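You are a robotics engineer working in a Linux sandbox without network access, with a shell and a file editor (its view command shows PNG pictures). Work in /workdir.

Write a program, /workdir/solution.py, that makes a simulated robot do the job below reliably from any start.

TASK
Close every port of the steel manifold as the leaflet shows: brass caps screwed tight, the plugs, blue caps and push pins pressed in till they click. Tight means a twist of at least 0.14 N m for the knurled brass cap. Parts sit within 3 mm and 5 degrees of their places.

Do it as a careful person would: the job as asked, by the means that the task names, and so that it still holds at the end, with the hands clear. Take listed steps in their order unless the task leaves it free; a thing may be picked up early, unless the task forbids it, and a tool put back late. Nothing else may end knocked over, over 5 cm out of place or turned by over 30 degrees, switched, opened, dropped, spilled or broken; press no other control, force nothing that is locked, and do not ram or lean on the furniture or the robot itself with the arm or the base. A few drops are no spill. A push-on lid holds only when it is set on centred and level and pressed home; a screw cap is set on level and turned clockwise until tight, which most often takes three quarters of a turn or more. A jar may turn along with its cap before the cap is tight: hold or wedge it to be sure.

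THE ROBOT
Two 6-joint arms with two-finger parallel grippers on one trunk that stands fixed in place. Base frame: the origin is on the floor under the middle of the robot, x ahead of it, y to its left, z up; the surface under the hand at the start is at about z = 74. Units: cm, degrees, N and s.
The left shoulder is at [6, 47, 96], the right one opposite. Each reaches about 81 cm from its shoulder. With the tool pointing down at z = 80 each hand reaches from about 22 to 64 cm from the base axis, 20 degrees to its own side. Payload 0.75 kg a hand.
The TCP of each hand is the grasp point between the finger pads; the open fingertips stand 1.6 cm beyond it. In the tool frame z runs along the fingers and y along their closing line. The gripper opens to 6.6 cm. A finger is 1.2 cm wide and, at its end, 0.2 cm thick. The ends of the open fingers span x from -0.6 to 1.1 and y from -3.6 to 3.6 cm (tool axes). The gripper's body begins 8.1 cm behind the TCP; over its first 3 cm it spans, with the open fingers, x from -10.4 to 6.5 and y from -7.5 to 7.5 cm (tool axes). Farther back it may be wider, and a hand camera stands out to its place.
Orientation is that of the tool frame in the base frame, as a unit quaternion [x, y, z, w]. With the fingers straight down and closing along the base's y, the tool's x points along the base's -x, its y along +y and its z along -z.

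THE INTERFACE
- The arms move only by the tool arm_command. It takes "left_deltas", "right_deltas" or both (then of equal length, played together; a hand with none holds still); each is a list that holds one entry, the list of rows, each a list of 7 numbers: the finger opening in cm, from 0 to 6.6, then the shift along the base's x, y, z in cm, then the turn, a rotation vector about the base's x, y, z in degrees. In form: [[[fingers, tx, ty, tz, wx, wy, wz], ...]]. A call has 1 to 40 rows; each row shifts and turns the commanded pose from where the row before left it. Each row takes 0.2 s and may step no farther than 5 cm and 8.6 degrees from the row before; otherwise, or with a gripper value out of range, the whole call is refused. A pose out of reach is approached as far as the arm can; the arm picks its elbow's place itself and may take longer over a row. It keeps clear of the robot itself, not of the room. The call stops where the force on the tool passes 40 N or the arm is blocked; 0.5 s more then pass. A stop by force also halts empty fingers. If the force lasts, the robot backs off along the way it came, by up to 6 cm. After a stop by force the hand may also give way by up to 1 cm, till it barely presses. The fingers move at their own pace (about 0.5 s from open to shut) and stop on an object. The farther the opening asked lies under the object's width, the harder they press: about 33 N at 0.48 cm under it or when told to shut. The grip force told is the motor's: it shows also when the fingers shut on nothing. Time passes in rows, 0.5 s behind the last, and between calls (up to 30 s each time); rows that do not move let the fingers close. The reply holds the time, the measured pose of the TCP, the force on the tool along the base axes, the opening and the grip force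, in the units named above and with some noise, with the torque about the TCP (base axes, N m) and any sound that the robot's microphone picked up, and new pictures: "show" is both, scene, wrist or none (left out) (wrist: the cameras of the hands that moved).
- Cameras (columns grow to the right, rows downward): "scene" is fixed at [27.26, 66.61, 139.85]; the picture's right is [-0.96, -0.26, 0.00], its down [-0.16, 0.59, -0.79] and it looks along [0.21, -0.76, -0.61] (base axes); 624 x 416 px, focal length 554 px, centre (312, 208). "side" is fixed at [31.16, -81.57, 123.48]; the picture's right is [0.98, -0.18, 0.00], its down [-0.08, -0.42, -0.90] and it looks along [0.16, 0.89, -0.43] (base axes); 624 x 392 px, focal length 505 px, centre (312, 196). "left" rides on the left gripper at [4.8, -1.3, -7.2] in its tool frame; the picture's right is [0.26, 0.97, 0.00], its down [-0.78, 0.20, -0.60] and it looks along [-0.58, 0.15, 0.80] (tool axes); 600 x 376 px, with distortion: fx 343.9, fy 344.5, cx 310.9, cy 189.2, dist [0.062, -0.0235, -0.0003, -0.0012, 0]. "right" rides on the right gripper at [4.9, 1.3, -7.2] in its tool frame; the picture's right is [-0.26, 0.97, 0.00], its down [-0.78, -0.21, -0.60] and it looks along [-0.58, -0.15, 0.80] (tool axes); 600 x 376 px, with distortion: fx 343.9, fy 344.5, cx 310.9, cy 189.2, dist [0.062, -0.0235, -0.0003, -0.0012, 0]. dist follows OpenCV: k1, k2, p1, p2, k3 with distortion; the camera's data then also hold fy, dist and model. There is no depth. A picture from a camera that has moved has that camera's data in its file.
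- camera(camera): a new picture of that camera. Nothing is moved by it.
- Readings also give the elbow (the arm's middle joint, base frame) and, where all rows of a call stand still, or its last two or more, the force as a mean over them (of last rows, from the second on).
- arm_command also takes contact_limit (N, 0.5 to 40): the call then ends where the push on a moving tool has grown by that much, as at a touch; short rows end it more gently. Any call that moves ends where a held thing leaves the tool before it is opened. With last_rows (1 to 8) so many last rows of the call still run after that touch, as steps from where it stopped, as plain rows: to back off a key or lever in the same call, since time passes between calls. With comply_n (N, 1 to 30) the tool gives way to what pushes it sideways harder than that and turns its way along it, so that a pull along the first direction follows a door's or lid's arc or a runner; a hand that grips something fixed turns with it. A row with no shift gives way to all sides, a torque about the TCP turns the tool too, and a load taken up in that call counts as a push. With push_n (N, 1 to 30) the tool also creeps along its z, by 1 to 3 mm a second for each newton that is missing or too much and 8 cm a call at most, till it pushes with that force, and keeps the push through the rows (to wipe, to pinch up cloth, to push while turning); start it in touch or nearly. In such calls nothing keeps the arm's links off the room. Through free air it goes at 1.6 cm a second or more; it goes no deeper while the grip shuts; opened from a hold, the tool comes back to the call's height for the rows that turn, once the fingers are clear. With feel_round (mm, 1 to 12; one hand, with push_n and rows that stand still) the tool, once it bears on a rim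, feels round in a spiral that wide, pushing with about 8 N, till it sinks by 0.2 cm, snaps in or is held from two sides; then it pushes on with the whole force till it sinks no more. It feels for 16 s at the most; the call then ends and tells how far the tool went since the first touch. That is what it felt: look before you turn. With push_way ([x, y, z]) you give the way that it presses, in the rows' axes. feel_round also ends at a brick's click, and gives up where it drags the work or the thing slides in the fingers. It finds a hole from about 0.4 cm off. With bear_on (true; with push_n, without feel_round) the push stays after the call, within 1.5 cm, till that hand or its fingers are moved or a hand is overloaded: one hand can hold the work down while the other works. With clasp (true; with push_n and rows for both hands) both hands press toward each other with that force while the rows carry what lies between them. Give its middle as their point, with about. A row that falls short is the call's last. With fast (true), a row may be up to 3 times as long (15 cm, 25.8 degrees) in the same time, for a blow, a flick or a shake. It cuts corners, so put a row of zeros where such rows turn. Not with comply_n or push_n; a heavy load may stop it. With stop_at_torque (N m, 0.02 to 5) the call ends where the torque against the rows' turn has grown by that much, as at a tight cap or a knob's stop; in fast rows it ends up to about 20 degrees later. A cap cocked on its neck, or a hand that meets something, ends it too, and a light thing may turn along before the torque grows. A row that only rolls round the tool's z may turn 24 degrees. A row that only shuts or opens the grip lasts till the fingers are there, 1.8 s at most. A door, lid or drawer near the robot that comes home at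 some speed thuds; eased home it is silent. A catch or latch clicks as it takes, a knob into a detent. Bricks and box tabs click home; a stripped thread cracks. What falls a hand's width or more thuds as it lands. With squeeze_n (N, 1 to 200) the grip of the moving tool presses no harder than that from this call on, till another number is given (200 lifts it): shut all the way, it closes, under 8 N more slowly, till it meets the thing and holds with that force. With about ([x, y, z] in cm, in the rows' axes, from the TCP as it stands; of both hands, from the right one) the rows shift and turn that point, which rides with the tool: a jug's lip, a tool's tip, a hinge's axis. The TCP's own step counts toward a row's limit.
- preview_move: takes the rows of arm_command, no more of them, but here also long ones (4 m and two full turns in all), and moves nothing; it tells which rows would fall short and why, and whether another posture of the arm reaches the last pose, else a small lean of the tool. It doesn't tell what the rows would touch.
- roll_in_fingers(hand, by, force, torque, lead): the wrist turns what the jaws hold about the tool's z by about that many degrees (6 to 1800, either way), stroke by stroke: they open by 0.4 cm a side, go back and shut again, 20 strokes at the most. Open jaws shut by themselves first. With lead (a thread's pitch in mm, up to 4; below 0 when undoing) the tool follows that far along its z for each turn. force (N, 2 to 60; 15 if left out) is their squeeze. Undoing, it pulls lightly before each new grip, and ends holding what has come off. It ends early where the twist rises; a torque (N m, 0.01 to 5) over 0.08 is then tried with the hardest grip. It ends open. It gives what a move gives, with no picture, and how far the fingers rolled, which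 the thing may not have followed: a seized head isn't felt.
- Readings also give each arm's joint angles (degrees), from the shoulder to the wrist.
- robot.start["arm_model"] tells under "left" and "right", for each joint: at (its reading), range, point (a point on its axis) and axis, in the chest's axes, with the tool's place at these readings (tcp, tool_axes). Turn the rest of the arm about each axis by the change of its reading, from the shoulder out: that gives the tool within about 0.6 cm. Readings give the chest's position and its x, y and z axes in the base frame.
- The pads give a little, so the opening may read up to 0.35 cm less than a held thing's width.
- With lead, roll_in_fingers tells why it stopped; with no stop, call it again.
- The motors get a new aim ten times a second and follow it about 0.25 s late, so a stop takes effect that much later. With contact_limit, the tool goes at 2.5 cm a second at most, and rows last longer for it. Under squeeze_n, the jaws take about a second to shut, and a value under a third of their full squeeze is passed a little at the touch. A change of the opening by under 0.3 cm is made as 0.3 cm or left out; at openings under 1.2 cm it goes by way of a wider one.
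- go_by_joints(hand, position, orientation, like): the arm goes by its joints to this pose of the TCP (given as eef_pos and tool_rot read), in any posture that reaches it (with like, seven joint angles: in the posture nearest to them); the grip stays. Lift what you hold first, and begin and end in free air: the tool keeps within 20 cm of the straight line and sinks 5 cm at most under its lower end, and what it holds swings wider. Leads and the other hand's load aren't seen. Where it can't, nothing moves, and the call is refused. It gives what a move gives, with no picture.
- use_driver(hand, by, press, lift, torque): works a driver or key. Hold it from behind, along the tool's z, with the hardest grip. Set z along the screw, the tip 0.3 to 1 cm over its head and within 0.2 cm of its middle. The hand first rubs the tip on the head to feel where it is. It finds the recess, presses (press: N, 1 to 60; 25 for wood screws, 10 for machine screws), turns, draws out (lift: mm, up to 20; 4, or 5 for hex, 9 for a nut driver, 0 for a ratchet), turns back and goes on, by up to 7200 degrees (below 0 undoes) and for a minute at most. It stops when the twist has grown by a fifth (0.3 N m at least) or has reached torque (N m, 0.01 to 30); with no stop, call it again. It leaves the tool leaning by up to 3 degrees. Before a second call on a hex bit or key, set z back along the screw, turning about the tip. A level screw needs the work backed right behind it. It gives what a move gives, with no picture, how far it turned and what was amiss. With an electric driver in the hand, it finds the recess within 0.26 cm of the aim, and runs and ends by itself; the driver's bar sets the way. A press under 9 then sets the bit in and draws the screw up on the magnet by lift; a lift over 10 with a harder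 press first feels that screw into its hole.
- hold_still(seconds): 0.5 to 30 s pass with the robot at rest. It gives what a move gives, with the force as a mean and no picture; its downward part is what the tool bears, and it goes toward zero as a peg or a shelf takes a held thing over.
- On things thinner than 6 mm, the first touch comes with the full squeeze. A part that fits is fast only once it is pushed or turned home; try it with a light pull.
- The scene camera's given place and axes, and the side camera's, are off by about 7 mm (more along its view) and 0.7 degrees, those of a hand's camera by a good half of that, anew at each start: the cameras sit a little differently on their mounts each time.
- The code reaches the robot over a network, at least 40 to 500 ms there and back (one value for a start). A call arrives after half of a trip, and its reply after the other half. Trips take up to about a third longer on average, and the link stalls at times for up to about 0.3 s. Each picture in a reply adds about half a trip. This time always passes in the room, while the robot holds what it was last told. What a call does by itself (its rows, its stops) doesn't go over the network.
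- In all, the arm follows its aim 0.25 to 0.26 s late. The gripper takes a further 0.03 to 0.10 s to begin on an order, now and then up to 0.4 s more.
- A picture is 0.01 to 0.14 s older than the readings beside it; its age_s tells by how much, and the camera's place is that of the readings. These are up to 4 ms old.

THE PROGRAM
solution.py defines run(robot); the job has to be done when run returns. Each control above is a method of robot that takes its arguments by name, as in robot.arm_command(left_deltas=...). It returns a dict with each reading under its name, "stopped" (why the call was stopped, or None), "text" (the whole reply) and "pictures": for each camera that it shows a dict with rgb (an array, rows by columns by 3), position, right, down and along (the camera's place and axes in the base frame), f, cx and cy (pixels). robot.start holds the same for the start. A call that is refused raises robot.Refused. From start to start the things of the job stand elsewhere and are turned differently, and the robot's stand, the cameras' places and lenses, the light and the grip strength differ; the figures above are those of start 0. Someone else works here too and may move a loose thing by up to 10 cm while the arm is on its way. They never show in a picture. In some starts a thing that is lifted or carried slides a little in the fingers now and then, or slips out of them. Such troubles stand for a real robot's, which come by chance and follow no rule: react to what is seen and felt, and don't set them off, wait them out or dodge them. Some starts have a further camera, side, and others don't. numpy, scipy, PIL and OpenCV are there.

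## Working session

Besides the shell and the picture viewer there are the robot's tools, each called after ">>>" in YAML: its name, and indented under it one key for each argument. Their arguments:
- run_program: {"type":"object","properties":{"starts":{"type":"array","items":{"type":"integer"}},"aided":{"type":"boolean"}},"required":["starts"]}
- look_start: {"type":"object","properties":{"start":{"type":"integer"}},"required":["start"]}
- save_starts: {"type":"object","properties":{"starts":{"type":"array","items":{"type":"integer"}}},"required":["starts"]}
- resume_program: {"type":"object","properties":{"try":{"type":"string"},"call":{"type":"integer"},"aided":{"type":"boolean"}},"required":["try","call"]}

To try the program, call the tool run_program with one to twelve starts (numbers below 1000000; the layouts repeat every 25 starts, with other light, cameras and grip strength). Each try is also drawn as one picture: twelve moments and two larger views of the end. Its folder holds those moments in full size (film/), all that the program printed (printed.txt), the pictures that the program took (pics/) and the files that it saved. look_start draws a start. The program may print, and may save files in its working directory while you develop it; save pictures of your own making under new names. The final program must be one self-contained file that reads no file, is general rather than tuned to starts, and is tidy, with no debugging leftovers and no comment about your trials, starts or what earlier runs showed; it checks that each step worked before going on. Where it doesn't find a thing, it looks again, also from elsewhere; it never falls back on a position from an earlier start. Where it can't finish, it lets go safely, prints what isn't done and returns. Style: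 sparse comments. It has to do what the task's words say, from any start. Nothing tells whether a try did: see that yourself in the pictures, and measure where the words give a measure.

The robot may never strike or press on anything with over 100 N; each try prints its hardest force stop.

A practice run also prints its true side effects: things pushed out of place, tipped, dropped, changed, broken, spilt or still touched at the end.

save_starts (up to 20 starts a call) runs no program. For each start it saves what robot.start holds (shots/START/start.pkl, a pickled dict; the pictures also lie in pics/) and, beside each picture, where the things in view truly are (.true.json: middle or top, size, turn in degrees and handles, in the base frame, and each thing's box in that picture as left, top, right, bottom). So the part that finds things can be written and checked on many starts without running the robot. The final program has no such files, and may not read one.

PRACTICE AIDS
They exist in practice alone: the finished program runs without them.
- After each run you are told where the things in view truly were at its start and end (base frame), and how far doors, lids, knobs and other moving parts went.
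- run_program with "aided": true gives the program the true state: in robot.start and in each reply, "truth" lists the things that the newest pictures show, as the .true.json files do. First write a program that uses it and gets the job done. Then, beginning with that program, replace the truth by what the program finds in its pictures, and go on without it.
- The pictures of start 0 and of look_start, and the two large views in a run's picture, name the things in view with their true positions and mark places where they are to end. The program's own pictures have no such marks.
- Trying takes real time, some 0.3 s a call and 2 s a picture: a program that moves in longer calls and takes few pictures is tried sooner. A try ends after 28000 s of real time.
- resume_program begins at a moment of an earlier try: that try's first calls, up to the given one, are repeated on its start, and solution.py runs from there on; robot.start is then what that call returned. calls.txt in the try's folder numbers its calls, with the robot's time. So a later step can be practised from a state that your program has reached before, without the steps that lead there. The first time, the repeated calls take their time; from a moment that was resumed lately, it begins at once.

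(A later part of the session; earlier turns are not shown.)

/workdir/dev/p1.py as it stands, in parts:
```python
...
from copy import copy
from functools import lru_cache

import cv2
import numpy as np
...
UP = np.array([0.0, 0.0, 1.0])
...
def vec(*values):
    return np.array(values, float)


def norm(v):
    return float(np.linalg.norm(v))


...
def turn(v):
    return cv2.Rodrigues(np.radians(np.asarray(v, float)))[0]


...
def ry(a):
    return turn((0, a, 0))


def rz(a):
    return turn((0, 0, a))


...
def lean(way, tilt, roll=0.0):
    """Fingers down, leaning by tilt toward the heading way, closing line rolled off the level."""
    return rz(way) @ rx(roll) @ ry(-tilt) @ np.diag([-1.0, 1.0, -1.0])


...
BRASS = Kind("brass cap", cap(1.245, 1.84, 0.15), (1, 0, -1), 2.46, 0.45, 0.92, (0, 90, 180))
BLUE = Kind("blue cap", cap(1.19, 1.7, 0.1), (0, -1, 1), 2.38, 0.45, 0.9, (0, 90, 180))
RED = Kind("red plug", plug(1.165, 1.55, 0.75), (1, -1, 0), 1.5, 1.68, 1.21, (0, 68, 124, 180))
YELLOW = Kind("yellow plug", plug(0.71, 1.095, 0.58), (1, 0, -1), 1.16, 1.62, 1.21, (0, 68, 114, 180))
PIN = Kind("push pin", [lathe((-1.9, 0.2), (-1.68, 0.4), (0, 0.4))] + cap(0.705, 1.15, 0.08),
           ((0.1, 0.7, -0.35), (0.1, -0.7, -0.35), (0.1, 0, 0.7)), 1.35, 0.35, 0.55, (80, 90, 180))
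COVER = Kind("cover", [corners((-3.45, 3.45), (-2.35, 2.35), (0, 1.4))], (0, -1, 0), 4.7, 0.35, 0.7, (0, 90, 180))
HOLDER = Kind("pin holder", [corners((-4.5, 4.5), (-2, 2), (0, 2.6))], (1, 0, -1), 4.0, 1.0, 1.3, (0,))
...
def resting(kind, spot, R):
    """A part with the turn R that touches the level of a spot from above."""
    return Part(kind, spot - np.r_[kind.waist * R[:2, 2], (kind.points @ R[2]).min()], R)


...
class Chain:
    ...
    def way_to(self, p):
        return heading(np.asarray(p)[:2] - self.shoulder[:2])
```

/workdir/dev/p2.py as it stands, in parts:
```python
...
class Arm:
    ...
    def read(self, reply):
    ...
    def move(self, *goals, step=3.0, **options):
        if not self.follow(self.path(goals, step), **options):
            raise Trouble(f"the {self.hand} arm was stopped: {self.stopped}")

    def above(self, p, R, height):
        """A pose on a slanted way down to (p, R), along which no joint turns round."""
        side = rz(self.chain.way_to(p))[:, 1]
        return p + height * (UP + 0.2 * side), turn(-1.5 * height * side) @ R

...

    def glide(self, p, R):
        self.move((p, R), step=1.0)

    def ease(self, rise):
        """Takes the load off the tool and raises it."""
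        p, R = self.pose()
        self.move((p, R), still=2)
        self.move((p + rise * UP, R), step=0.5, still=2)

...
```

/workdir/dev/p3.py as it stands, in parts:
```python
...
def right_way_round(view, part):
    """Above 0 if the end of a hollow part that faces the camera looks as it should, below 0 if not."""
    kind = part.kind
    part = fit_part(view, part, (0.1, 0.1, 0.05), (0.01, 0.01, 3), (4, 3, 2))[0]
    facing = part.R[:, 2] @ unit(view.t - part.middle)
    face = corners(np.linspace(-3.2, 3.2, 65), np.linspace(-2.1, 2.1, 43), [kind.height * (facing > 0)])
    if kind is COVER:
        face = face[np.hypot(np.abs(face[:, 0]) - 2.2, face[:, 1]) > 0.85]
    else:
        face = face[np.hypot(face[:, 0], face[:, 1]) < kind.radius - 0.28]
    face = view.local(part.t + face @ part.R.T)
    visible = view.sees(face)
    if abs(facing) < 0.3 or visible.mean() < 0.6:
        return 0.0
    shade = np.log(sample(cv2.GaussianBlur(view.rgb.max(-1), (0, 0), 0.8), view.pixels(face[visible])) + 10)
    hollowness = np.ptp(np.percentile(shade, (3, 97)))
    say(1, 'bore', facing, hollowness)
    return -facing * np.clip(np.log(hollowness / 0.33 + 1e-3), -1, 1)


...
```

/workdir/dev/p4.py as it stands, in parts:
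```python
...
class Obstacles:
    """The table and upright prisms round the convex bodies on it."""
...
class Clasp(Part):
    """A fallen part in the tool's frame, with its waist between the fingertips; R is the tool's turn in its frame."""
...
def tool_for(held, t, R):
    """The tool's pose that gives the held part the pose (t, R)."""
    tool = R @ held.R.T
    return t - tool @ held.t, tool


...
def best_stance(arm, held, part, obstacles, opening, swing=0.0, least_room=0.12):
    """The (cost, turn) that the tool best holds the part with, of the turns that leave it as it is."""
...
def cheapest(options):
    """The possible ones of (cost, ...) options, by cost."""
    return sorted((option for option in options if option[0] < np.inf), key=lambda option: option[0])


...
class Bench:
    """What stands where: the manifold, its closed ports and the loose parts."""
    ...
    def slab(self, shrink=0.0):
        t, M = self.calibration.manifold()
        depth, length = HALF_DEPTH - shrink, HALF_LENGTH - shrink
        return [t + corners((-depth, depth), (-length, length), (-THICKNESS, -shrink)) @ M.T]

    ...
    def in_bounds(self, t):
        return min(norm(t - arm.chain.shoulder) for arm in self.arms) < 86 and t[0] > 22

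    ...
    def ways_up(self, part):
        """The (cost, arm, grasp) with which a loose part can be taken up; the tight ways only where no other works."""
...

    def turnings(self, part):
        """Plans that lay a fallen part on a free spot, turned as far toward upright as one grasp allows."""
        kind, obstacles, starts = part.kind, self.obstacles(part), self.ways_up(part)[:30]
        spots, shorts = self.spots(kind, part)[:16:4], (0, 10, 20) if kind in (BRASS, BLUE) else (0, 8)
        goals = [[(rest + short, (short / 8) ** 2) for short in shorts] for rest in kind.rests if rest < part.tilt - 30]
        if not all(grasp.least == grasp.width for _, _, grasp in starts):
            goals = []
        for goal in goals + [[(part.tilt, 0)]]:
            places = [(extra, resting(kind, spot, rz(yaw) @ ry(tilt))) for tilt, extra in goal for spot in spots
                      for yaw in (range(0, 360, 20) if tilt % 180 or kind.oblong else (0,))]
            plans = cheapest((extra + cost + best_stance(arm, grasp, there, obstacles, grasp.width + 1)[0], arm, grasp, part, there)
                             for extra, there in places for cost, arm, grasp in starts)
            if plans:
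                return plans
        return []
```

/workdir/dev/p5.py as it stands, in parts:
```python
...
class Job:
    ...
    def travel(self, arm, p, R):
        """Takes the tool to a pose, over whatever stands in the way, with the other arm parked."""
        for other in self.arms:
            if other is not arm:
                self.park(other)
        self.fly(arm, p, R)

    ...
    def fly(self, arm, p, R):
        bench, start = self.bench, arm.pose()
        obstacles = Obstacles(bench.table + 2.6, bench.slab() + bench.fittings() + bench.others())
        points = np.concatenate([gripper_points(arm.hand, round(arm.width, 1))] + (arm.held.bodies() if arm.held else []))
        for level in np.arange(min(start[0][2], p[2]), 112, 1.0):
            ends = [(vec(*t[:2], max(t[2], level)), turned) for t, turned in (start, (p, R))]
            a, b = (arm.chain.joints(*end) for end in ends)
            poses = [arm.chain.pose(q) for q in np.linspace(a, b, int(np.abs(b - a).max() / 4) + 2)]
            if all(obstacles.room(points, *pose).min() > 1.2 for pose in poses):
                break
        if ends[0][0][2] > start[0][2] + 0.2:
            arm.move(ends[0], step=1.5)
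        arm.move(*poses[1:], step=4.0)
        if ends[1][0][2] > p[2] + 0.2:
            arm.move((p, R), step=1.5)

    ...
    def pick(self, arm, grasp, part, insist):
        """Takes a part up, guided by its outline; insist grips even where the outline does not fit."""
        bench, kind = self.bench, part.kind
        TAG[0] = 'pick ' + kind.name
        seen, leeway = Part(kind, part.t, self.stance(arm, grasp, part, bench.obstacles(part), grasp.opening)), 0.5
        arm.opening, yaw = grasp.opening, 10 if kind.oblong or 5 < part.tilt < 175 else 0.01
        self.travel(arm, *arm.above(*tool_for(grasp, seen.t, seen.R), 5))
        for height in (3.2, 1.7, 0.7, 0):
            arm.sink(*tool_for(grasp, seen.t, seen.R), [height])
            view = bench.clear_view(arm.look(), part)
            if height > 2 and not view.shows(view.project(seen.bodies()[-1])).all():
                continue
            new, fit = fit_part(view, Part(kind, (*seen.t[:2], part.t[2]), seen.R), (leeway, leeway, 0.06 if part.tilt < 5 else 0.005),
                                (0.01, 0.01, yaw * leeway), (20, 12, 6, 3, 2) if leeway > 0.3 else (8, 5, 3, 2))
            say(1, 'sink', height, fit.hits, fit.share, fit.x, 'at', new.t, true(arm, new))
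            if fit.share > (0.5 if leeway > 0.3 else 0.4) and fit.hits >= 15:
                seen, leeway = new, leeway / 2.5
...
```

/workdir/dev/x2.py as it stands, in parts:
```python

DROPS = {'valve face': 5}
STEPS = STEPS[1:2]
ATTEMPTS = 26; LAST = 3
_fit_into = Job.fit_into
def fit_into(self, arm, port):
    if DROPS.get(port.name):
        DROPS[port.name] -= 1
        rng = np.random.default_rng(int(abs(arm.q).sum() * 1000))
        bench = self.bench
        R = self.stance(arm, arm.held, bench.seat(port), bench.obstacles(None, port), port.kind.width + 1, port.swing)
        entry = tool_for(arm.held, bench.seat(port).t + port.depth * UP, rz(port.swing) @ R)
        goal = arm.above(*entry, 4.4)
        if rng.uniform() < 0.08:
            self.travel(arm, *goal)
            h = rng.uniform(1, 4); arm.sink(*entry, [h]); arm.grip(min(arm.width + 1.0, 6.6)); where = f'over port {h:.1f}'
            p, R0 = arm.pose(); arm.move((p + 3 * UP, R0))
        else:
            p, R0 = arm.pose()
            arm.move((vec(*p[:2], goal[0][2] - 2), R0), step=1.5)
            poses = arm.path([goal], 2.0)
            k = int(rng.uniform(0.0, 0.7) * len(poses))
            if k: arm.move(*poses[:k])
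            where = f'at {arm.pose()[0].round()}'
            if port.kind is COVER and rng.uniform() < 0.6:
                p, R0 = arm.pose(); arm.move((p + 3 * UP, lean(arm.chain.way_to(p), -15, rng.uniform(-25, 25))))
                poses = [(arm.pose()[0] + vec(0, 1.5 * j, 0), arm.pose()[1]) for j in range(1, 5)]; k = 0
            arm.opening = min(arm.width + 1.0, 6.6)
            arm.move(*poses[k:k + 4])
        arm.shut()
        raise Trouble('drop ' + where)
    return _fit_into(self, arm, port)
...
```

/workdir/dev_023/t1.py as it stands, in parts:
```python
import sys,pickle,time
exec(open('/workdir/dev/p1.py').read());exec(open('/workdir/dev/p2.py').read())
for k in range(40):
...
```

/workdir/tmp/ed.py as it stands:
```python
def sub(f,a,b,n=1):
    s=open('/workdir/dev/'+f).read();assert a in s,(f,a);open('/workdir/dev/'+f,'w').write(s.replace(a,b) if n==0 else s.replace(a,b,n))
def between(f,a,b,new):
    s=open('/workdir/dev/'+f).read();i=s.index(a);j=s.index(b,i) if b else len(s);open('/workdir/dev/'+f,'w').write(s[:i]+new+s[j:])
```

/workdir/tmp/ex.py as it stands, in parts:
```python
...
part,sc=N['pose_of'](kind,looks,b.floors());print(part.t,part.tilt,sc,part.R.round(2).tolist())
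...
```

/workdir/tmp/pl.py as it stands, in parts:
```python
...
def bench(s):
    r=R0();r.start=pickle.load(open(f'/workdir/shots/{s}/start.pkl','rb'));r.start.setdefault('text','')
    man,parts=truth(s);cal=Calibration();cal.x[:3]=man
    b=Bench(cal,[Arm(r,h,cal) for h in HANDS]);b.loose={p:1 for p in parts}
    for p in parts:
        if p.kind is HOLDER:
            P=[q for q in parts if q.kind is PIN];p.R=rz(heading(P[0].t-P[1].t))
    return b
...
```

```bash
cd /workdir/tmp; python3 - <<'E'
from ed import *
sub('p3.py','''    hollowness = np.ptp(np.percentile(shade, (3, 97)))
''','''    plane = np.c_[face[visible], np.ones(visible.sum())]
    hollowness = np.ptp(np.percentile(shade - plane @ np.linalg.lstsq(plane, shade, rcond=1e-6)[0], (3, 97)))
''')
sub('p3.py',"hollowness / 0.33","hollowness / 0.25")
between('p4.py','    def turnings(self','','''    def turnings(self, part):
        """Plans that lay a fallen part on a free spot, turned as far toward upright as one grasp allows."""
        kind, obstacles, starts = part.kind, self.obstacles(part), self.ways_up(part)[:60]
        spots, shorts = self.spots(kind, part)[:16:4], (0, 10, 20) if kind in (BRASS, BLUE) else (0, 8)
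        goals = [[(rest + short, (short / 8) ** 2) for short in shorts] for rest in kind.rests if rest < part.tilt - 30]
        if not all(grasp.least == grasp.width for _, _, grasp in starts):
            goals = []

        def onward(there):
            clasp = Clasp(kind, lean(0, there.tilt - 45))
            return (there.tilt > 30) * min(20, *(best_stance(arm, clasp, there, obstacles, clasp.opening)[0] for arm in self.arms))

        for goal in goals + [[(part.tilt * (part.tilt > 40), 0)]]:
            plans = []
            for (tilt, extra), spot in product(goal, spots):
                for yaw in range(0, 360, 20) if tilt % 180 or kind.oblong else (0,):
                    there = resting(kind, spot, rz(yaw) @ ry(tilt))
                    later = extra + onward(there) / 2
                    plans += [(later + cost + best_stance(arm, grasp, there, obstacles, grasp.width + 1)[0], arm, grasp, part, there)
                              for cost, arm, grasp in starts]
            if cheapest(plans):
                return cheapest(plans)
        return []
''')
sub('p1.py',"from functools import lru_cache\n","from functools import lru_cache\nfrom itertools import product\n")
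sub('x2.py',"DROPS = {'valve face': 5}\nSTEPS = STEPS[1:2]","DROPS = {'valve face': 4}\nSTEPS = STEPS[:2]")
sub('x2.py',"arm.move((p + 3 * UP, lean(arm.chain.way_to(p), -15, rng.uniform(-25, 25))))","arm.move((p + 1 * UP, lean(arm.chain.way_to(p), 0, rng.uniform(-25, 25))))")
sub('x2.py',"vec(0, 1.5 * j, 0)","vec(0, 0.3 * j, 0)")
E
cd ..; python3 tmp/ex.py 30_211 COVER 259 261 263; dev/mk p1.py p2.py p3.py p4.py p5.py x2.py
```

```text
259 [(array([34.98,  8.51, 74.64]), np.int64(11604))]
261 [(array([31.79,  4.2 , 74.64]), np.int64(8392))]
263 [(array([34.68,  6.9 , 74.64]), np.int64(9349))]
pose 78.54289485404887 (224, np.int64(90), 0, np.float64(73.94376294814526)) [0.95 0.86 0.95]
bore 0.537823646848901 0.18138390321119408
bore -0.41497102812221537 0.9649965479430423
[32.4   8.06 77.39] 90.0 0.9168498979401866 [[-0.0, 0.69, -0.72], [-0.0, -0.72, -0.69], [-1.0, 0.0, 0.0]]
plan 1.44 left Clasp 4.7 [[0.09, 0.0, -1.0], [0.0, 1.0, 0.0], [1.0, 0.0, 0.09]] (array([32.65,  4.61, 77.39]), 90.0, [[0.0, 0.9, 0.5], [-0.0, 0.5, -0.9], [-1.0, 0.0, 0.0]])
plan 1.44 left Clasp 4.7 [[-0.0, 0.0, -1.0], [0.0, 1.0, 0.0], [1.0, 0.0, -0.0]] (array([32.65,  4.61, 77.39]), 90.0, [[0.0, 0.9, 0.5], [-0.0, 0.5, -0.9], [-1.0, 0.0, 0.0]])
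6.827030897140503
```

```bash
cd /workdir; cat >> dev/x2.py <<'E'
FLIP = [90, 180]
_plans = Bench.plans
def plans(self, port):
    parts = [p for p in self.loose if p.kind is COVER]
    if port.kind is COVER and parts and FLIP:
        part = parts[0]; obstacles = self.obstacles(part); goal = FLIP[0]
        if abs(part.tilt - goal) < 10 or part.tilt > goal:
            FLIP.pop(0); return plans(self, port)
        starts = cheapest((best_stance(arm, g, part, obstacles, g.opening)[0], arm, g) for arm in self.arms
                          for g in [Clasp(COVER, lean(0, a), b) for a in range(goal - 60, goal - 29, 5) for b in (-2.4, 0, 2.4)])
        out = cheapest((c + best_stance(arm, g, there, obstacles, g.width + 1)[0], arm, g, part, there) for c, arm, g in starts[:10]
                       for there in [resting(COVER, s, rz(y) @ ry(goal)) for s in self.spots(COVER, part)[:60:12] for y in range(0, 360, 20)])
        if out: return out
        FLIP.clear()
    return _plans(self, port)
Bench.plans = plans
DROPS = {'valve face': 2}
E
dev/mk p1.py p2.py p3.py p4.py p5.py x2.py
```

```text
(no output)
```

>>> run_program:
  starts: [207,208,210,211]
  aided: true

```text
start 207: the program ran to its end; ended at 1695 s after 832 calls; force stops 0; side effects: none; picture: runs/031_start207/film.png
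truly, at the start (base frame, cm): valve face cover middle [58.7, 26.8, 74.7], turned -88.0 degrees; large port plug middle [65.2, -15.1, 75.3], turned -113.0 degrees; large port plug middle [62.7, -21.3, 75.3], turned -104.0 degrees; small port plug middle [43.0, -7.4, 75.3], turned -84.0 degrees; small port plug middle [54.6, -23.3, 75.3], turned -93.0 degrees; small port plug middle [48.6, -21.2, 75.3], turned -118.0 degrees; thread cap middle [44.7, -16.5, 74.8], turned -109.0 degrees; thread cap middle [46.0, -27.5, 74.8], turned -99.0 degrees; knurled brass cap middle [46.1, 20.2, 74.9], turned -87.0 degrees; knurled brass cap middle [50.6, 30.2, 74.9], turned -107.0 degrees; push pin middle [68.1, 25.5, 76.2], turned -93.0 degrees; push pin middle [67.9, 21.1, 76.2], turned -93.0 degrees; steel manifold middle [55.7, 1.0, 77.3], turned -90.0 degrees
truly, at the end (base frame, cm): valve face cover middle [58.7, 1.0, 79.2], turned -90.0 degrees; large port plug middle [65.2, -15.1, 75.3], turned -113.0 degrees; large port plug middle [62.7, -21.3, 75.3], turned -104.0 degrees; small port plug middle [43.0, -7.4, 75.3], turned -84.0 degrees; small port plug middle [54.6, -23.3, 75.3], turned -93.0 degrees; small port plug middle [48.6, -21.2, 75.3], turned -118.0 degrees; thread cap middle [44.7, -16.5, 74.8], turned -109.0 degrees; thread cap middle [46.0, -27.5, 74.8], turned -99.0 degrees; knurled brass cap middle [52.5, 10.6, 80.2], turned -42.0 degrees; knurled brass cap middle [52.5, -8.6, 80.2], turned -117.0 degrees; push pin middle [68.1, 25.5, 76.2], turned -93.0 degrees; push pin middle [67.9, 21.1, 76.2], turned -93.0 degrees
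[783] TROUBLE drop at [43.  9. 84.]
[794] found 0.96 [41. 11. 74.] 0
[832] doubts []
calls 832 cpu 125

start 208: the program ran to its end; ended at 1084 s after 555 calls; force stops 0; side effects: none; picture: runs/031_start208/film.png
truly, at the start (base frame, cm): valve face cover middle [50.3, 26.2, 74.7], turned -122.0 degrees; large port plug middle [65.7, -12.2, 75.3], turned -80.0 degrees; large port plug middle [64.7, -29.9, 75.3], turned -110.0 degrees; small port plug middle [54.9, -15.5, 75.3], turned -127.0 degrees; small port plug middle [46.6, -19.8, 75.3], turned -55.0 degrees; small port plug middle [57.2, -27.1, 75.3], turned -91.0 degrees; thread cap middle [45.9, -12.0, 74.8], turned -125.0 degrees; thread cap middle [38.4, -19.9, 74.8], turned -55.0 degrees; knurled brass cap middle [36.9, 7.0, 74.9], turned -68.0 degrees; knurled brass cap middle [60.7, 30.8, 74.9], turned -124.0 degrees; push pin middle [70.9, 24.7, 76.2], turned -108.0 degrees; push pin middle [69.6, 20.5, 76.2], turned -108.0 degrees; steel manifold middle [55.7, 1.0, 77.3], turned -90.0 degrees; push pin holder middle [70.3, 22.6, 75.3], turned -108.0 degrees
truly, at the end (base frame, cm): valve face cover middle [58.6, 1.0, 79.2], turned -90.0 degrees; large port plug middle [65.7, -12.2, 75.3], turned -80.0 degrees; large port plug middle [64.7, -29.9, 75.3], turned -110.0 degrees; small port plug middle [54.9, -15.5, 75.3], turned -127.0 degrees; small port plug middle [46.6, -19.8, 75.3], turned -55.0 degrees; small port plug middle [57.2, -27.1, 75.3], turned -91.0 degrees; thread cap middle [45.9, -12.0, 74.8], turned -125.0 degrees; thread cap middle [38.4, -19.9, 74.8], turned -55.0 degrees; knurled brass cap middle [52.5, 10.6, 80.2], turned -9.0 degrees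; knurled brass cap middle [52.5, -8.6, 80.2], turned -140.0 degrees; push pin middle [70.9, 24.7, 76.2], turned -108.0 degrees; push pin middle [69.6, 20.5, 76.2], turned -108.0 degrees
[474] TROUBLE drop at [44.  8. 84.]
[485] found 0.95 [43.  4. 74.] 0
[555] doubts []
calls 555 cpu 43

start 210: the program ran to its end; ended at 1082 s after 545 calls; force stops 0; side effects: none; picture: runs/031_start210/film.png
truly, at the start (base frame, cm): valve face cover middle [52.9, 11.8, 74.7], turned -54.0 degrees; large port plug middle [68.8, -27.3, 75.3], turned -66.0 degrees; large port plug middle [61.6, -27.8, 75.3], turned -75.0 degrees; small port plug middle [69.2, -16.6, 75.3], turned -123.0 degrees; small port plug middle [64.0, -37.8, 75.3], turned -91.0 degrees; small port plug middle [55.2, -42.3, 75.3], turned -58.0 degrees; thread cap middle [37.7, -24.6, 74.8], turned -61.0 degrees; thread cap middle [47.2, -31.2, 74.8], turned -60.0 degrees; knurled brass cap middle [38.5, -1.5, 74.9], turned -114.0 degrees; knurled brass cap middle [55.3, 21.1, 74.9], turned -112.0 degrees; push pin middle [65.1, 19.1, 76.2], turned -72.0 degrees; push pin middle [66.5, 15.0, 76.2], turned -72.0 degrees; steel manifold middle [55.7, -9.0, 77.3], turned -90.0 degrees; push pin holder middle [65.8, 17.1, 75.3], turned -72.0 degrees
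truly, at the end (base frame, cm): valve face cover middle [58.7, -9.1, 79.2], turned -90.0 degrees; large port plug middle [68.8, -27.3, 75.3], turned -66.0 degrees; large port plug middle [61.6, -27.8, 75.3], turned -75.0 degrees; small port plug middle [69.2, -16.6, 75.3], turned -123.0 degrees; small port plug middle [64.0, -37.8, 75.3], turned -91.0 degrees; small port plug middle [55.2, -42.3, 75.3], turned -58.0 degrees; thread cap middle [37.7, -24.6, 74.8], turned -61.0 degrees; thread cap middle [47.2, -31.2, 74.8], turned -60.0 degrees; knurled brass cap middle [52.5, 0.6, 80.2], turned -58.0 degrees; knurled brass cap middle [52.5, -18.6, 80.2], turned -124.0 degrees; push pin middle [65.1, 19.1, 76.2], turned -72.0 degrees; push pin middle [66.5, 15.0, 76.2], turned -72.0 degrees
[495] TROUBLE drop at [ 47. -10.  84.]
[506] found 0.95 [ 45. -10.  74.] 0
[545] doubts []
calls 545 cpu 40

start 211: the program ran to its end; ended at 1319 s after 648 calls; force stops 0; side effects: none; picture: runs/031_start211/film.png
truly, at the start (base frame, cm): valve face cover middle [50.6, 20.2, 74.7], turned -114.0 degrees; large port plug middle [66.3, -5.8, 75.3], turned -98.0 degrees; large port plug middle [73.7, -23.7, 75.3], turned -76.0 degrees; small port plug middle [45.9, -8.3, 75.3], turned -83.0 degrees; small port plug middle [59.8, -21.5, 75.3], turned -72.0 degrees; small port plug middle [49.8, -20.4, 75.3], turned -112.0 degrees; thread cap middle [35.9, -13.4, 74.8], turned -126.0 degrees; thread cap middle [62.0, -29.8, 74.8], turned -107.0 degrees; knurled brass cap middle [46.2, 11.4, 74.9], turned -93.0 degrees; knurled brass cap middle [48.2, 28.4, 74.9], turned -88.0 degrees; push pin middle [65.2, 28.1, 76.2], turned -106.0 degrees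; push pin middle [64.0, 23.9, 76.2], turned -106.0 degrees; steel manifold middle [55.7, 1.0, 77.3], turned -90.0 degrees; push pin holder middle [64.6, 26.0, 75.3], turned -106.0 degrees
truly, at the end (base frame, cm): valve face cover middle [58.8, 1.0, 79.2], turned -90.0 degrees; large port plug middle [66.3, -5.8, 75.3], turned -98.0 degrees; large port plug middle [73.7, -23.7, 75.3], turned -76.0 degrees; small port plug middle [45.9, -8.3, 75.3], turned -83.0 degrees; small port plug middle [59.8, -21.5, 75.3], turned -72.0 degrees; small port plug middle [49.8, -20.4, 75.3], turned -112.0 degrees; thread cap middle [35.9, -13.4, 74.8], turned -126.0 degrees; thread cap middle [62.0, -29.8, 74.8], turned -107.0 degrees; knurled brass cap middle [52.5, -8.6, 80.2], turned -58.0 degrees; knurled brass cap middle [52.5, 10.6, 80.2], turned -57.0 degrees; push pin middle [65.2, 28.1, 76.2], turned -106.0 degrees; push pin middle [64.0, 23.9, 76.2], turned -106.0 degrees; push pin holder middle [64.6, 26.0, 75.3], turned -106.0 degrees
[548] found 0.94 [33.  4. 74.] 0
[594] TROUBLE the left arm has no room for the cover
[648] doubts []
calls 648 cpu 64
```

```bash
cd /workdir; for s in 207 208 210 211; do echo == $s; tmp/sd 31_$s 330 1300 "TROUBLE|found|PLAN cover|no plan" | cut -c1-130; done
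```

```text
== 207
[365] PLAN cover 4.67 left 30.0 0.0 [58.57 26.82 74.02] (array([38.46, 15.55, 77.47]), 90.0)
[406] found 0.95 [38. 16. 77.] 90
[406] PLAN cover 4.81 left 140.0 0.0 [38.47 15.67 77.47] (array([37. , 20. , 75.42]), 180.0)
[446] found 0.96 [37. 20. 75.] 180
[446] PLAN cover 5.63 left 145.0 0.0 [36.61 20.12 75.42] (array([37.35, 8.61, 77.47]), 90.0)
[482] found 0.86 [33. 9. 77.] 90
[482] PLAN cover 1.41 left 85.0 0.0 [32.51 8.57 77.47] (array([34.46, 7.55, 77.47]), 90.0)
[489] TROUBLE the cover is no longer where it was
[500] found 0.95 [31. 7. 75.] 180
[500] PLAN cover 5.82 left 145.0 0.0 [31.1 6.92 75.42] (array([37.35, 8.61, 77.47]), 90.0)
[537] found 0.88 [33. 9. 77.] 90
[537] PLAN cover 1.38 left 85.0 0.0 [32.65 8.81 77.47] (array([32.46, 7.55, 77.47]), 90.0)
[544] TROUBLE the cover is no longer where it was
[555] found 0.95 [31. 7. 75.] 180
[555] PLAN cover 5.82 left 145.0 0.0 [31.2 7.25 75.42] (array([37.35, 8.61, 77.47]), 90.0)
[562] TROUBLE the cover is no longer where it was
[573] found 0.95 [31. 7. 75.] 180
[573] PLAN cover 5.94 left 145.0 0.0 [31.2 7.22 75.42] (array([37.35, 8.61, 77.47]), 90.0)
[610] found 0.8 [36. 7. 77.] 90
[610] PLAN cover 3.75 left 60.0 0.0 [35.86 7.18 77.47] (array([35.07, 8.06, 74.5]), 8.000000000000027)
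[617] TROUBLE the cover is no longer where it was
[628] found 0.95 [35. 5. 75.] 180
[628] PLAN cover 5.99 left 145.0 0.0 [35.44 4.9 75.42] (array([37.35, 8.61, 77.47]), 90.0)
[663] found 0.92 [34. 10. 77.] 90
[663] PLAN cover 4.01 left 65.0 0.0 [33.89 10.17 77.47] (array([37.05, 8.08, 74.5]), 7.999999999999981)
[699] found 0.96 [37. 8. 74.] 0
[699] PLAN cover 11.28 left 44.44 0.12 [37.15 8.09 74.02] None
[720] TROUBLE drop at [39. 9. 83.]
[731] found 0.96 [37. 12. 74.] 0
[731] PLAN cover 16.84 left 8.0 0.0 [36.92 12.47 74.02] (array([33. , 12. , 74.02]), 8.537736462515939e-07)
[762] PLAN cover 10.99 left 44.44 0.12 [33.06 11.82 74.02] None
[783] TROUBLE drop at [43. 9. 84.]
[794] found 0.96 [41. 11. 74.] 0
[794] PLAN cover 12.75 left 36.58 0.12 [41.26 11.45 74.02] None
== 208
[366] PLAN cover 4.63 left 30.0 0.0 [50.29 26.69 73.97] (array([32.34, 13.76, 77.43]), 90.0)
[405] found 0.88 [30. 13. 77.] 90
[405] PLAN cover 2.69 left 35.0 0.0 [30.48 12.93 77.43] (array([36.95, -1.92, 74.46]), 7.999999999999981)
[411] TROUBLE the cover is no longer where it was
[422] found 0.96 [30. 13. 74.] 0
[422] PLAN cover 10.54 left 44.44 0.12 [29.68 12.53 73.98] None
[437] TROUBLE the left arm has no room for the cover
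[454] PLAN cover 10.83 left 36.58 0.12 [37.28 5.97 73.98] None
[474] TROUBLE drop at [44. 8. 84.]
[485] found 0.95 [43. 4. 74.] 0
[485] PLAN cover 17.32 right 20.0 0.0 [43.03 4.43 73.98] (array([33. , 6. , 73.98]), 0.0)
[518] PLAN cover 10.67 left 44.44 0.12 [33.35 5.73 73.98] None
== 210
[365] PLAN cover 7.92 left 30.0 0.0 [53.05 12.7 73.92] (array([38.65, 5.39, 77.46]), 90.0)
[406] found 0.95 [39. 5. 77.] 90
[406] PLAN cover 3.39 left 45.0 0.0 [38.79 5.23 77.46] (array([34.98, -7.9 , 74.49]), 7.999999999999981)
[443] found 0.95 [35. -8. 74.] 0
[443] PLAN cover 7.04 right 32.0 0.0 [34.92 -8.1 74.01] None
[463] TROUBLE drop at [35. -10. 83.]
[474] found 0.93 [35. -10. 74.] 0
[474] PLAN cover 7.85 right 32.0 0.0 [34.87 -10.22 74.01] None
[495] TROUBLE drop at [47. -10. 84.]
[506] found 0.95 [45. -10. 74.] 0
[506] PLAN cover 6.89 right 36.0 0.0 [44.91 -9.53 74.01] None
== 211
[353] PLAN cover 4.03 left 30.0 0.0 [50.62 20.22 74.] (array([32.34, 15.76, 77.43]), 90.0)
[392] found 0.91 [30. 15. 77.] 90
[392] PLAN cover 2.74 left 35.0 0.0 [30.4 14.63 77.43] (array([38.95, 2.08, 74.46]), 7.999999999999981)
[398] TROUBLE the cover is no longer where it was
[409] found 0.95 [29. 14. 74.] 0
[409] PLAN cover 11.75 left 40.51 0.12 [29.16 13.85 73.98] None
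[430] TROUBLE drop at [38. 13. 84.]
[441] found 0.95 [35. 7. 75.] 180
[441] PLAN cover 7.99 left 150.0 0.0 [34.92 6.59 75.38] (array([37.12, 6.68, 77.59]), 98.0)
[480] found 0.94 [35. 7. 77.] 90
[480] PLAN cover 3.68 left 60.0 0.0 [34.81 6.99 77.43] (array([33.07, 4.06, 74.46]), 8.000000000000027)
[517] found 0.96 [33. 4. 74.] 0
[517] PLAN cover 11.86 left 40.51 0.12 [32.99 3.75 73.98] None
[537] TROUBLE drop at [35. 6. 84.]
[548] found 0.94 [33. 4. 74.] 0
[548] PLAN cover 17.75 left 8.0 0.0 [32.8 3.68 73.98] (array([33. , 10. , 73.98]), 0.0)
[579] PLAN cover 11.8 left 40.51 0.12 [32.92 9.84 73.98] None
[594] TROUBLE the left arm has no room for the cover
[611] PLAN cover 11.79 left 40.51 0.12 [33.15 10.03 73.98] None
```

```bash
cd /workdir/tmp; python3 - <<'E'
from ed import *
between('p2.py','    def above(self','    def ease(','''    def above(self, p, R, height, slant=1.0):
        """A pose on a slanted way down to (p, R), along which no joint turns round."""
        side = slant * rz(self.chain.way_to(p))[:, 1]
        return p + height * (UP + 0.2 * side), turn(-1.5 * height * side) @ R

    def sink(self, p, R, heights, slant=1.0):
        for height in heights:
            self.move(self.above(p, R, height, slant), step=1.0, still=2)

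''')
sub('p5.py','''        self.travel(arm, *arm.above(*tool_for(grasp, seen.t, seen.R), 5))
        for height in (3.2, 1.7, 0.7, 0):
            arm.sink(*tool_for(grasp, seen.t, seen.R), [height])''','''        slant = 0.25 if np.ptp(kind.points @ part.R[2]) > 3.5 else 1.0
        self.travel(arm, *arm.above(*tool_for(grasp, seen.t, seen.R), 5, slant))
        for height in (3.2, 1.7, 0.7, 0):
            arm.sink(*tool_for(grasp, seen.t, seen.R), [height], slant)''')
sub('p5.py',"obstacles = Obstacles(bench.table + 2.6, bench.slab()","obstacles = Obstacles(bench.table + (7.5 if COVER in bench.lost else 2.6), bench.slab()")
E
cd ..; grep -n "glide" dev/p*.py; python3 - <<'E'
s=open('/workdir/dev/x2.py').read()
s=s[:s.index('FLIP = [90')]
s=s.replace("DROPS = {'valve face': 4}\nSTEPS = STEPS[:2]","DROPS = {'right pin hole': 1, 'left pin hole': 1, 'X': 1, 'Y': 1, 'P': 1, 'T': 1, 'A': 1, 'L': 1, 'B': 1}").replace("LAST = 3","LAST = 4")
open('/workdir/dev/x3.py','w').write(s)
E
grep -n "ptp(kind.points @ part.R" dev/p5.py; python3 - <<'E'
import numpy as np
def say(*a):pass
exec(open('/workdir/dev/p1.py').read())
for k in (BRASS,BLUE,RED,YELLOW,PIN,COVER,HOLDER):print(k.name,[round(float(np.ptp(k.points@ry(t)[2])),2) for t in k.rests])
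E
dev/mk p1.py p2.py p3.py p4.py p5.py x3.py
```

```text
206:        slant = 0.25 if np.ptp(kind.points @ part.R[2]) > 3.5 else 1.0
brass cap [1.84, 2.49, 1.84]
blue cap [1.7, 2.38, 1.7]
red plug [2.56, 2.96, 2.91, 2.56]
yellow plug [2.56, 2.11, 2.13, 2.56]
push pin [1.57, 1.41, 3.05]
cover [1.4, 6.9, 1.4]
pin holder [2.6]
```

>>> run_program:
  starts: [219,220,221,222]
  aided: true

```text
start 219: the program ran to its end; ended at 1663 s after 783 calls; force stops 0; side effects: none; picture: runs/032_start219/film.png
truly, at the start (base frame, cm): valve face cover middle [54.9, 18.8, 74.7], turned -113.0 degrees; large port plug middle [70.5, -19.6, 75.3], turned -54.0 degrees; large port plug middle [62.6, -19.7, 75.3], turned -54.0 degrees; small port plug middle [51.1, -18.9, 75.3], turned -58.0 degrees; small port plug middle [55.9, -25.2, 75.3], turned -61.0 degrees; small port plug middle [56.7, -32.6, 75.3], turned -87.0 degrees; thread cap middle [39.9, -17.5, 74.8], turned -82.0 degrees; thread cap middle [45.4, -22.6, 74.8], turned -58.0 degrees; knurled brass cap middle [37.3, 13.3, 74.9], turned -83.0 degrees; knurled brass cap middle [48.2, 28.9, 74.9], turned -70.0 degrees; push pin middle [66.6, 21.3, 76.2], turned -91.0 degrees; push pin middle [66.5, 16.9, 76.2], turned -91.0 degrees; steel manifold middle [55.7, 1.0, 77.3], turned -90.0 degrees; push pin holder middle [66.6, 19.1, 75.3], turned -91.0 degrees
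truly, at the end (base frame, cm): valve face cover middle [58.7, 1.0, 79.2], turned -89.0 degrees; large port plug middle [70.5, -19.6, 75.3], turned -54.0 degrees; large port plug middle [62.6, -19.7, 75.3], turned -54.0 degrees; small port plug middle [51.1, -18.9, 75.3], turned -58.0 degrees; small port plug middle [55.9, -25.2, 75.3], turned -61.0 degrees; small port plug middle [56.7, -32.6, 75.3], turned -87.0 degrees; thread cap middle [39.9, -17.5, 74.8], turned -82.0 degrees; thread cap middle [45.4, -22.6, 74.8], turned -58.0 degrees; knurled brass cap middle [52.5, 10.6, 80.2], turned -29.0 degrees; knurled brass cap middle [52.5, -8.6, 80.2], turned -75.0 degrees; push pin middle [68.0, 7.0, 74.7], turned 61.0 degrees; push pin middle [58.7, -1.2, 79.6], turned -102.0 degrees
[705] no plan push pin [(array([68.85,  7.2 , 74.79]), 90)]
[783] found 0.66 [69.  7. 75.] 90
[783] no plan push pin [(array([68.85,  7.21, 74.79]), 90)]
FAILED no push pin could be brought to its place
calls 783 cpu 67

start 220: the program ran to its end; ended at 2069 s after 808 calls; force stops 0; side effects: none; picture: runs/032_start220/film.png
truly, at the start (base frame, cm): valve face cover middle [56.2, 21.6, 74.7], turned -120.0 degrees; large port plug middle [63.7, -16.1, 75.3], turned -61.0 degrees; large port plug middle [64.4, -22.6, 75.3], turned -81.0 degrees; small port plug middle [56.0, -15.1, 75.3], turned -88.0 degrees; small port plug middle [52.8, -24.5, 75.3], turned -77.0 degrees; small port plug middle [49.4, -29.7, 75.3], turned -97.0 degrees; thread cap middle [46.7, -8.2, 74.8], turned -90.0 degrees; thread cap middle [51.5, -17.7, 74.8], turned -116.0 degrees; knurled brass cap middle [46.0, 12.9, 74.9], turned -53.0 degrees; knurled brass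 cap middle [45.6, 20.0, 74.9], turned -62.0 degrees; push pin middle [67.5, 26.7, 76.2], turned -105.0 degrees; push pin middle [66.3, 22.4, 76.2], turned -105.0 degrees; steel manifold middle [55.7, 1.0, 77.3], turned -90.0 degrees
truly, at the end (base frame, cm): valve face cover middle [58.7, 1.0, 79.2], turned -90.0 degrees; large port plug middle [63.7, -16.1, 75.3], turned -61.0 degrees; large port plug middle [64.4, -22.6, 75.3], turned -81.0 degrees; small port plug middle [56.0, -15.1, 75.3], turned -88.0 degrees; small port plug middle [52.8, -24.5, 75.3], turned -77.0 degrees; small port plug middle [49.4, -29.7, 75.3], turned -97.0 degrees; thread cap middle [46.7, -8.2, 74.8], turned -90.0 degrees; thread cap middle [51.5, -17.7, 74.8], turned -116.0 degrees; knurled brass cap middle [52.5, -8.6, 80.2], turned -54.0 degrees; knurled brass cap middle [52.5, 10.6, 80.2], turned -21.0 degrees; push pin middle [58.7, -1.2, 79.6], turned -120.0 degrees; push pin middle [70.8, 12.9, 74.6], turned -87.0 degrees
[628] no plan push pin []
[724] no plan push pin []
[808] no plan push pin []
FAILED no push pin could be brought to its place
calls 808 cpu 59

start 221: the program ran to its end; ended at 2753 s after 1449 calls; force stops 0; side effects: none; picture: runs/032_start221/film.png
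truly, at the start (base frame, cm): valve face cover middle [54.7, 21.9, 74.7], turned -87.0 degrees; large port plug middle [62.9, -19.2, 75.3], turned -88.0 degrees; large port plug middle [71.6, -27.2, 75.3], turned -116.0 degrees; small port plug middle [44.9, -11.6, 75.3], turned -63.0 degrees; small port plug middle [46.1, -18.9, 75.3], turned -120.0 degrees; small port plug middle [51.2, -26.4, 75.3], turned -53.0 degrees; thread cap middle [52.0, -16.4, 74.8], turned -110.0 degrees; thread cap middle [35.6, -14.8, 74.8], turned -51.0 degrees; knurled brass cap middle [48.1, 18.3, 74.9], turned -71.0 degrees; knurled brass cap middle [41.2, 17.5, 74.9], turned -102.0 degrees; push pin middle [64.8, 29.5, 76.2], turned -95.0 degrees; push pin middle [64.5, 25.1, 76.2], turned -95.0 degrees; steel manifold middle [55.7, 1.0, 77.3], turned -90.0 degrees; push pin holder middle [64.6, 27.3, 75.3], turned -95.0 degrees
truly, at the end (base frame, cm): valve face cover middle [58.7, 1.0, 79.2], turned -90.0 degrees; large port plug middle [58.7, 10.8, 78.7], turned -54.0 degrees; large port plug middle [58.7, -8.8, 78.7], turned -156.0 degrees; small port plug middle [52.5, 1.0, 78.7], turned 28.0 degrees; small port plug middle [52.5, 4.6, 78.7], turned -99.0 degrees; small port plug middle [56.4, -4.5, 79.5], turned -46.0 degrees; thread cap middle [58.7, -5.0, 80.2], turned -153.0 degrees; thread cap middle [58.7, 7.0, 80.2], turned -137.0 degrees; knurled brass cap middle [52.5, -8.6, 80.2], turned -74.0 degrees; knurled brass cap middle [52.5, 10.6, 80.2], turned -55.0 degrees; push pin middle [58.7, 3.2, 79.6], turned 136.0 degrees; push pin middle [58.7, -1.2, 79.6], turned -163.0 degrees; steel manifold middle [55.7, 1.0, 77.3], turned -90.0 degrees; leaflet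 middle [80.6, -0.4, 87.3], turned -93.0 degrees; lid middle [87.7, -35.0, 89.3], turned -80.0 degrees; penetrating oil can middle [87.7, -35.0, 82.1], turned -80.0 degrees
[1441] no plan yellow plug [(array([57.11, -2.96, 80.1 ]), 114)]
[1449] found 0.9 [57. -3. 80.] 114
[1449] no plan yellow plug [(array([57.13, -2.95, 80.1 ]), 114)]
FAILED no yellow plug could be brought to its place
calls 1449 cpu 195

start 222: the program ran to its end; ended at 4574 s after 1876 calls; force stops 0; side effects: none; picture: runs/032_start222/film.png
truly, at the start (base frame, cm): valve face cover middle [51.8, 19.7, 74.7], turned -105.0 degrees; large port plug middle [63.2, -14.8, 75.3], turned -70.0 degrees; large port plug middle [72.2, -21.8, 75.3], turned -110.0 degrees; small port plug middle [51.6, -14.6, 75.3], turned -101.0 degrees; small port plug middle [57.7, -15.7, 75.3], turned -80.0 degrees; small port plug middle [53.3, -29.9, 75.3], turned -73.0 degrees; thread cap middle [40.0, -16.1, 74.8], turned -107.0 degrees; thread cap middle [49.0, -24.1, 74.8], turned -117.0 degrees; knurled brass cap middle [42.0, 14.0, 74.9], turned -81.0 degrees; knurled brass cap middle [55.8, 31.3, 74.9], turned -112.0 degrees; push pin middle [63.9, 30.0, 76.2], turned -82.0 degrees; push pin middle [64.5, 25.6, 76.2], turned -82.0 degrees; push pin holder middle [64.2, 27.8, 75.3], turned -82.0 degrees; steel manifold middle [55.7, 1.0, 77.3], turned -90.0 degrees
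truly, at the end (base frame, cm): valve face cover middle [58.7, 1.0, 79.2], turned -90.0 degrees; large port plug middle [63.2, -14.8, 75.3], turned -70.0 degrees; large port plug middle [72.2, -21.8, 75.3], turned -110.0 degrees; small port plug middle [57.7, -15.7, 75.3], turned -80.0 degrees; small port plug middle [53.3, -29.9, 75.3], turned -73.0 degrees; thread cap middle [40.0, -16.1, 74.8], turned -107.0 degrees; thread cap middle [49.0, -24.1, 74.8], turned -117.0 degrees; knurled brass cap middle [52.5, 10.6, 80.2], turned -32.0 degrees; knurled brass cap middle [52.5, -8.6, 80.2], turned -128.0 degrees; push pin middle [57.5, -3.3, 80.0], turned -94.0 degrees; push pin middle [58.7, -1.2, 79.6], turned -147.0 degrees; red tape gun middle [46.1, 97.4, 76.9], turned 10.0 degrees
[1810] TROUBLE the fingers missed the push pin
[1863] found 0.62 [31. 62. 77.] 134
[1876] TROUBLE the fingers missed the push pin
FAILED no push pin could be brought to its place
calls 1876 cpu 244
```

```bash
cd /workdir/tmp; python3 - <<'E'
from ed import *
sub('p4.py',"        return min(norm(t - arm.chain.shoulder) for arm in self.arms) < 86 and t[0] > 22","        return min(norm(t - arm.chain.shoulder) for arm in self.arms) < 86 and t[0] > 22 and abs(t[1] - self.calibration.x[1]) < 46")
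between('p2.py','    def glide(','    def ease(','') if 'def glide' in open('/workdir/dev/p2.py').read() else None
s=open('/workdir/dev/x3.py').read()
import re
s=re.sub(r"DROPS = \{.*\}","DROPS = {'M1': 4, 'M2': 4}\nSTEPS = STEPS[:1]",s,1).replace('LAST = 4','LAST = 2')
open('/workdir/dev/x4.py','w').write(s)
E
cd ..; tmp/sd 32_222 380 700 "TROUBLE|found|PLAN|no plan|examined" | cut -c1-170 | head -20; dev/mk p1.py p2.py p3.py p4.py p5.py x4.py
```

```text
[404] PLAN push pin 5.61 left 44.0 0.0 [63.5 29.79 76.6] None
[427] TROUBLE drop over port 1.2
[492] PLAN push pin 5.63 left 44.0 0.0 [64.47 25.54 76.58] None
[531] no plan push pin []
[564] no plan push pin []
[598] no plan push pin []
[629] examined push pin 2 0.58 [31.17 60.4 79.79] 154.0 120.0 TRUE-me [27.19 -61.55 -0.54] z[78.0, 81.1] yaw -147.0 tilt 1
[640] found 0.58 [31. 60. 80.] 154
[640] PLAN push pin 13.82 left 130.0 0.0 [31.17 60.4 79.79] (array([35.27, 2.47, 74.68]), 80.0)
[646] TROUBLE the push pin is no longer where it was
[674] examined push pin 2 0.54 [31.01 60.01 79.79] 150.0 104.0 TRUE-me [27.4 -61.13 -0.52] z[78.0, 81.1] yaw -147.0 tilt 1<stdin>:6: DeprecationWarning: 'count' is passed as positional argument
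```

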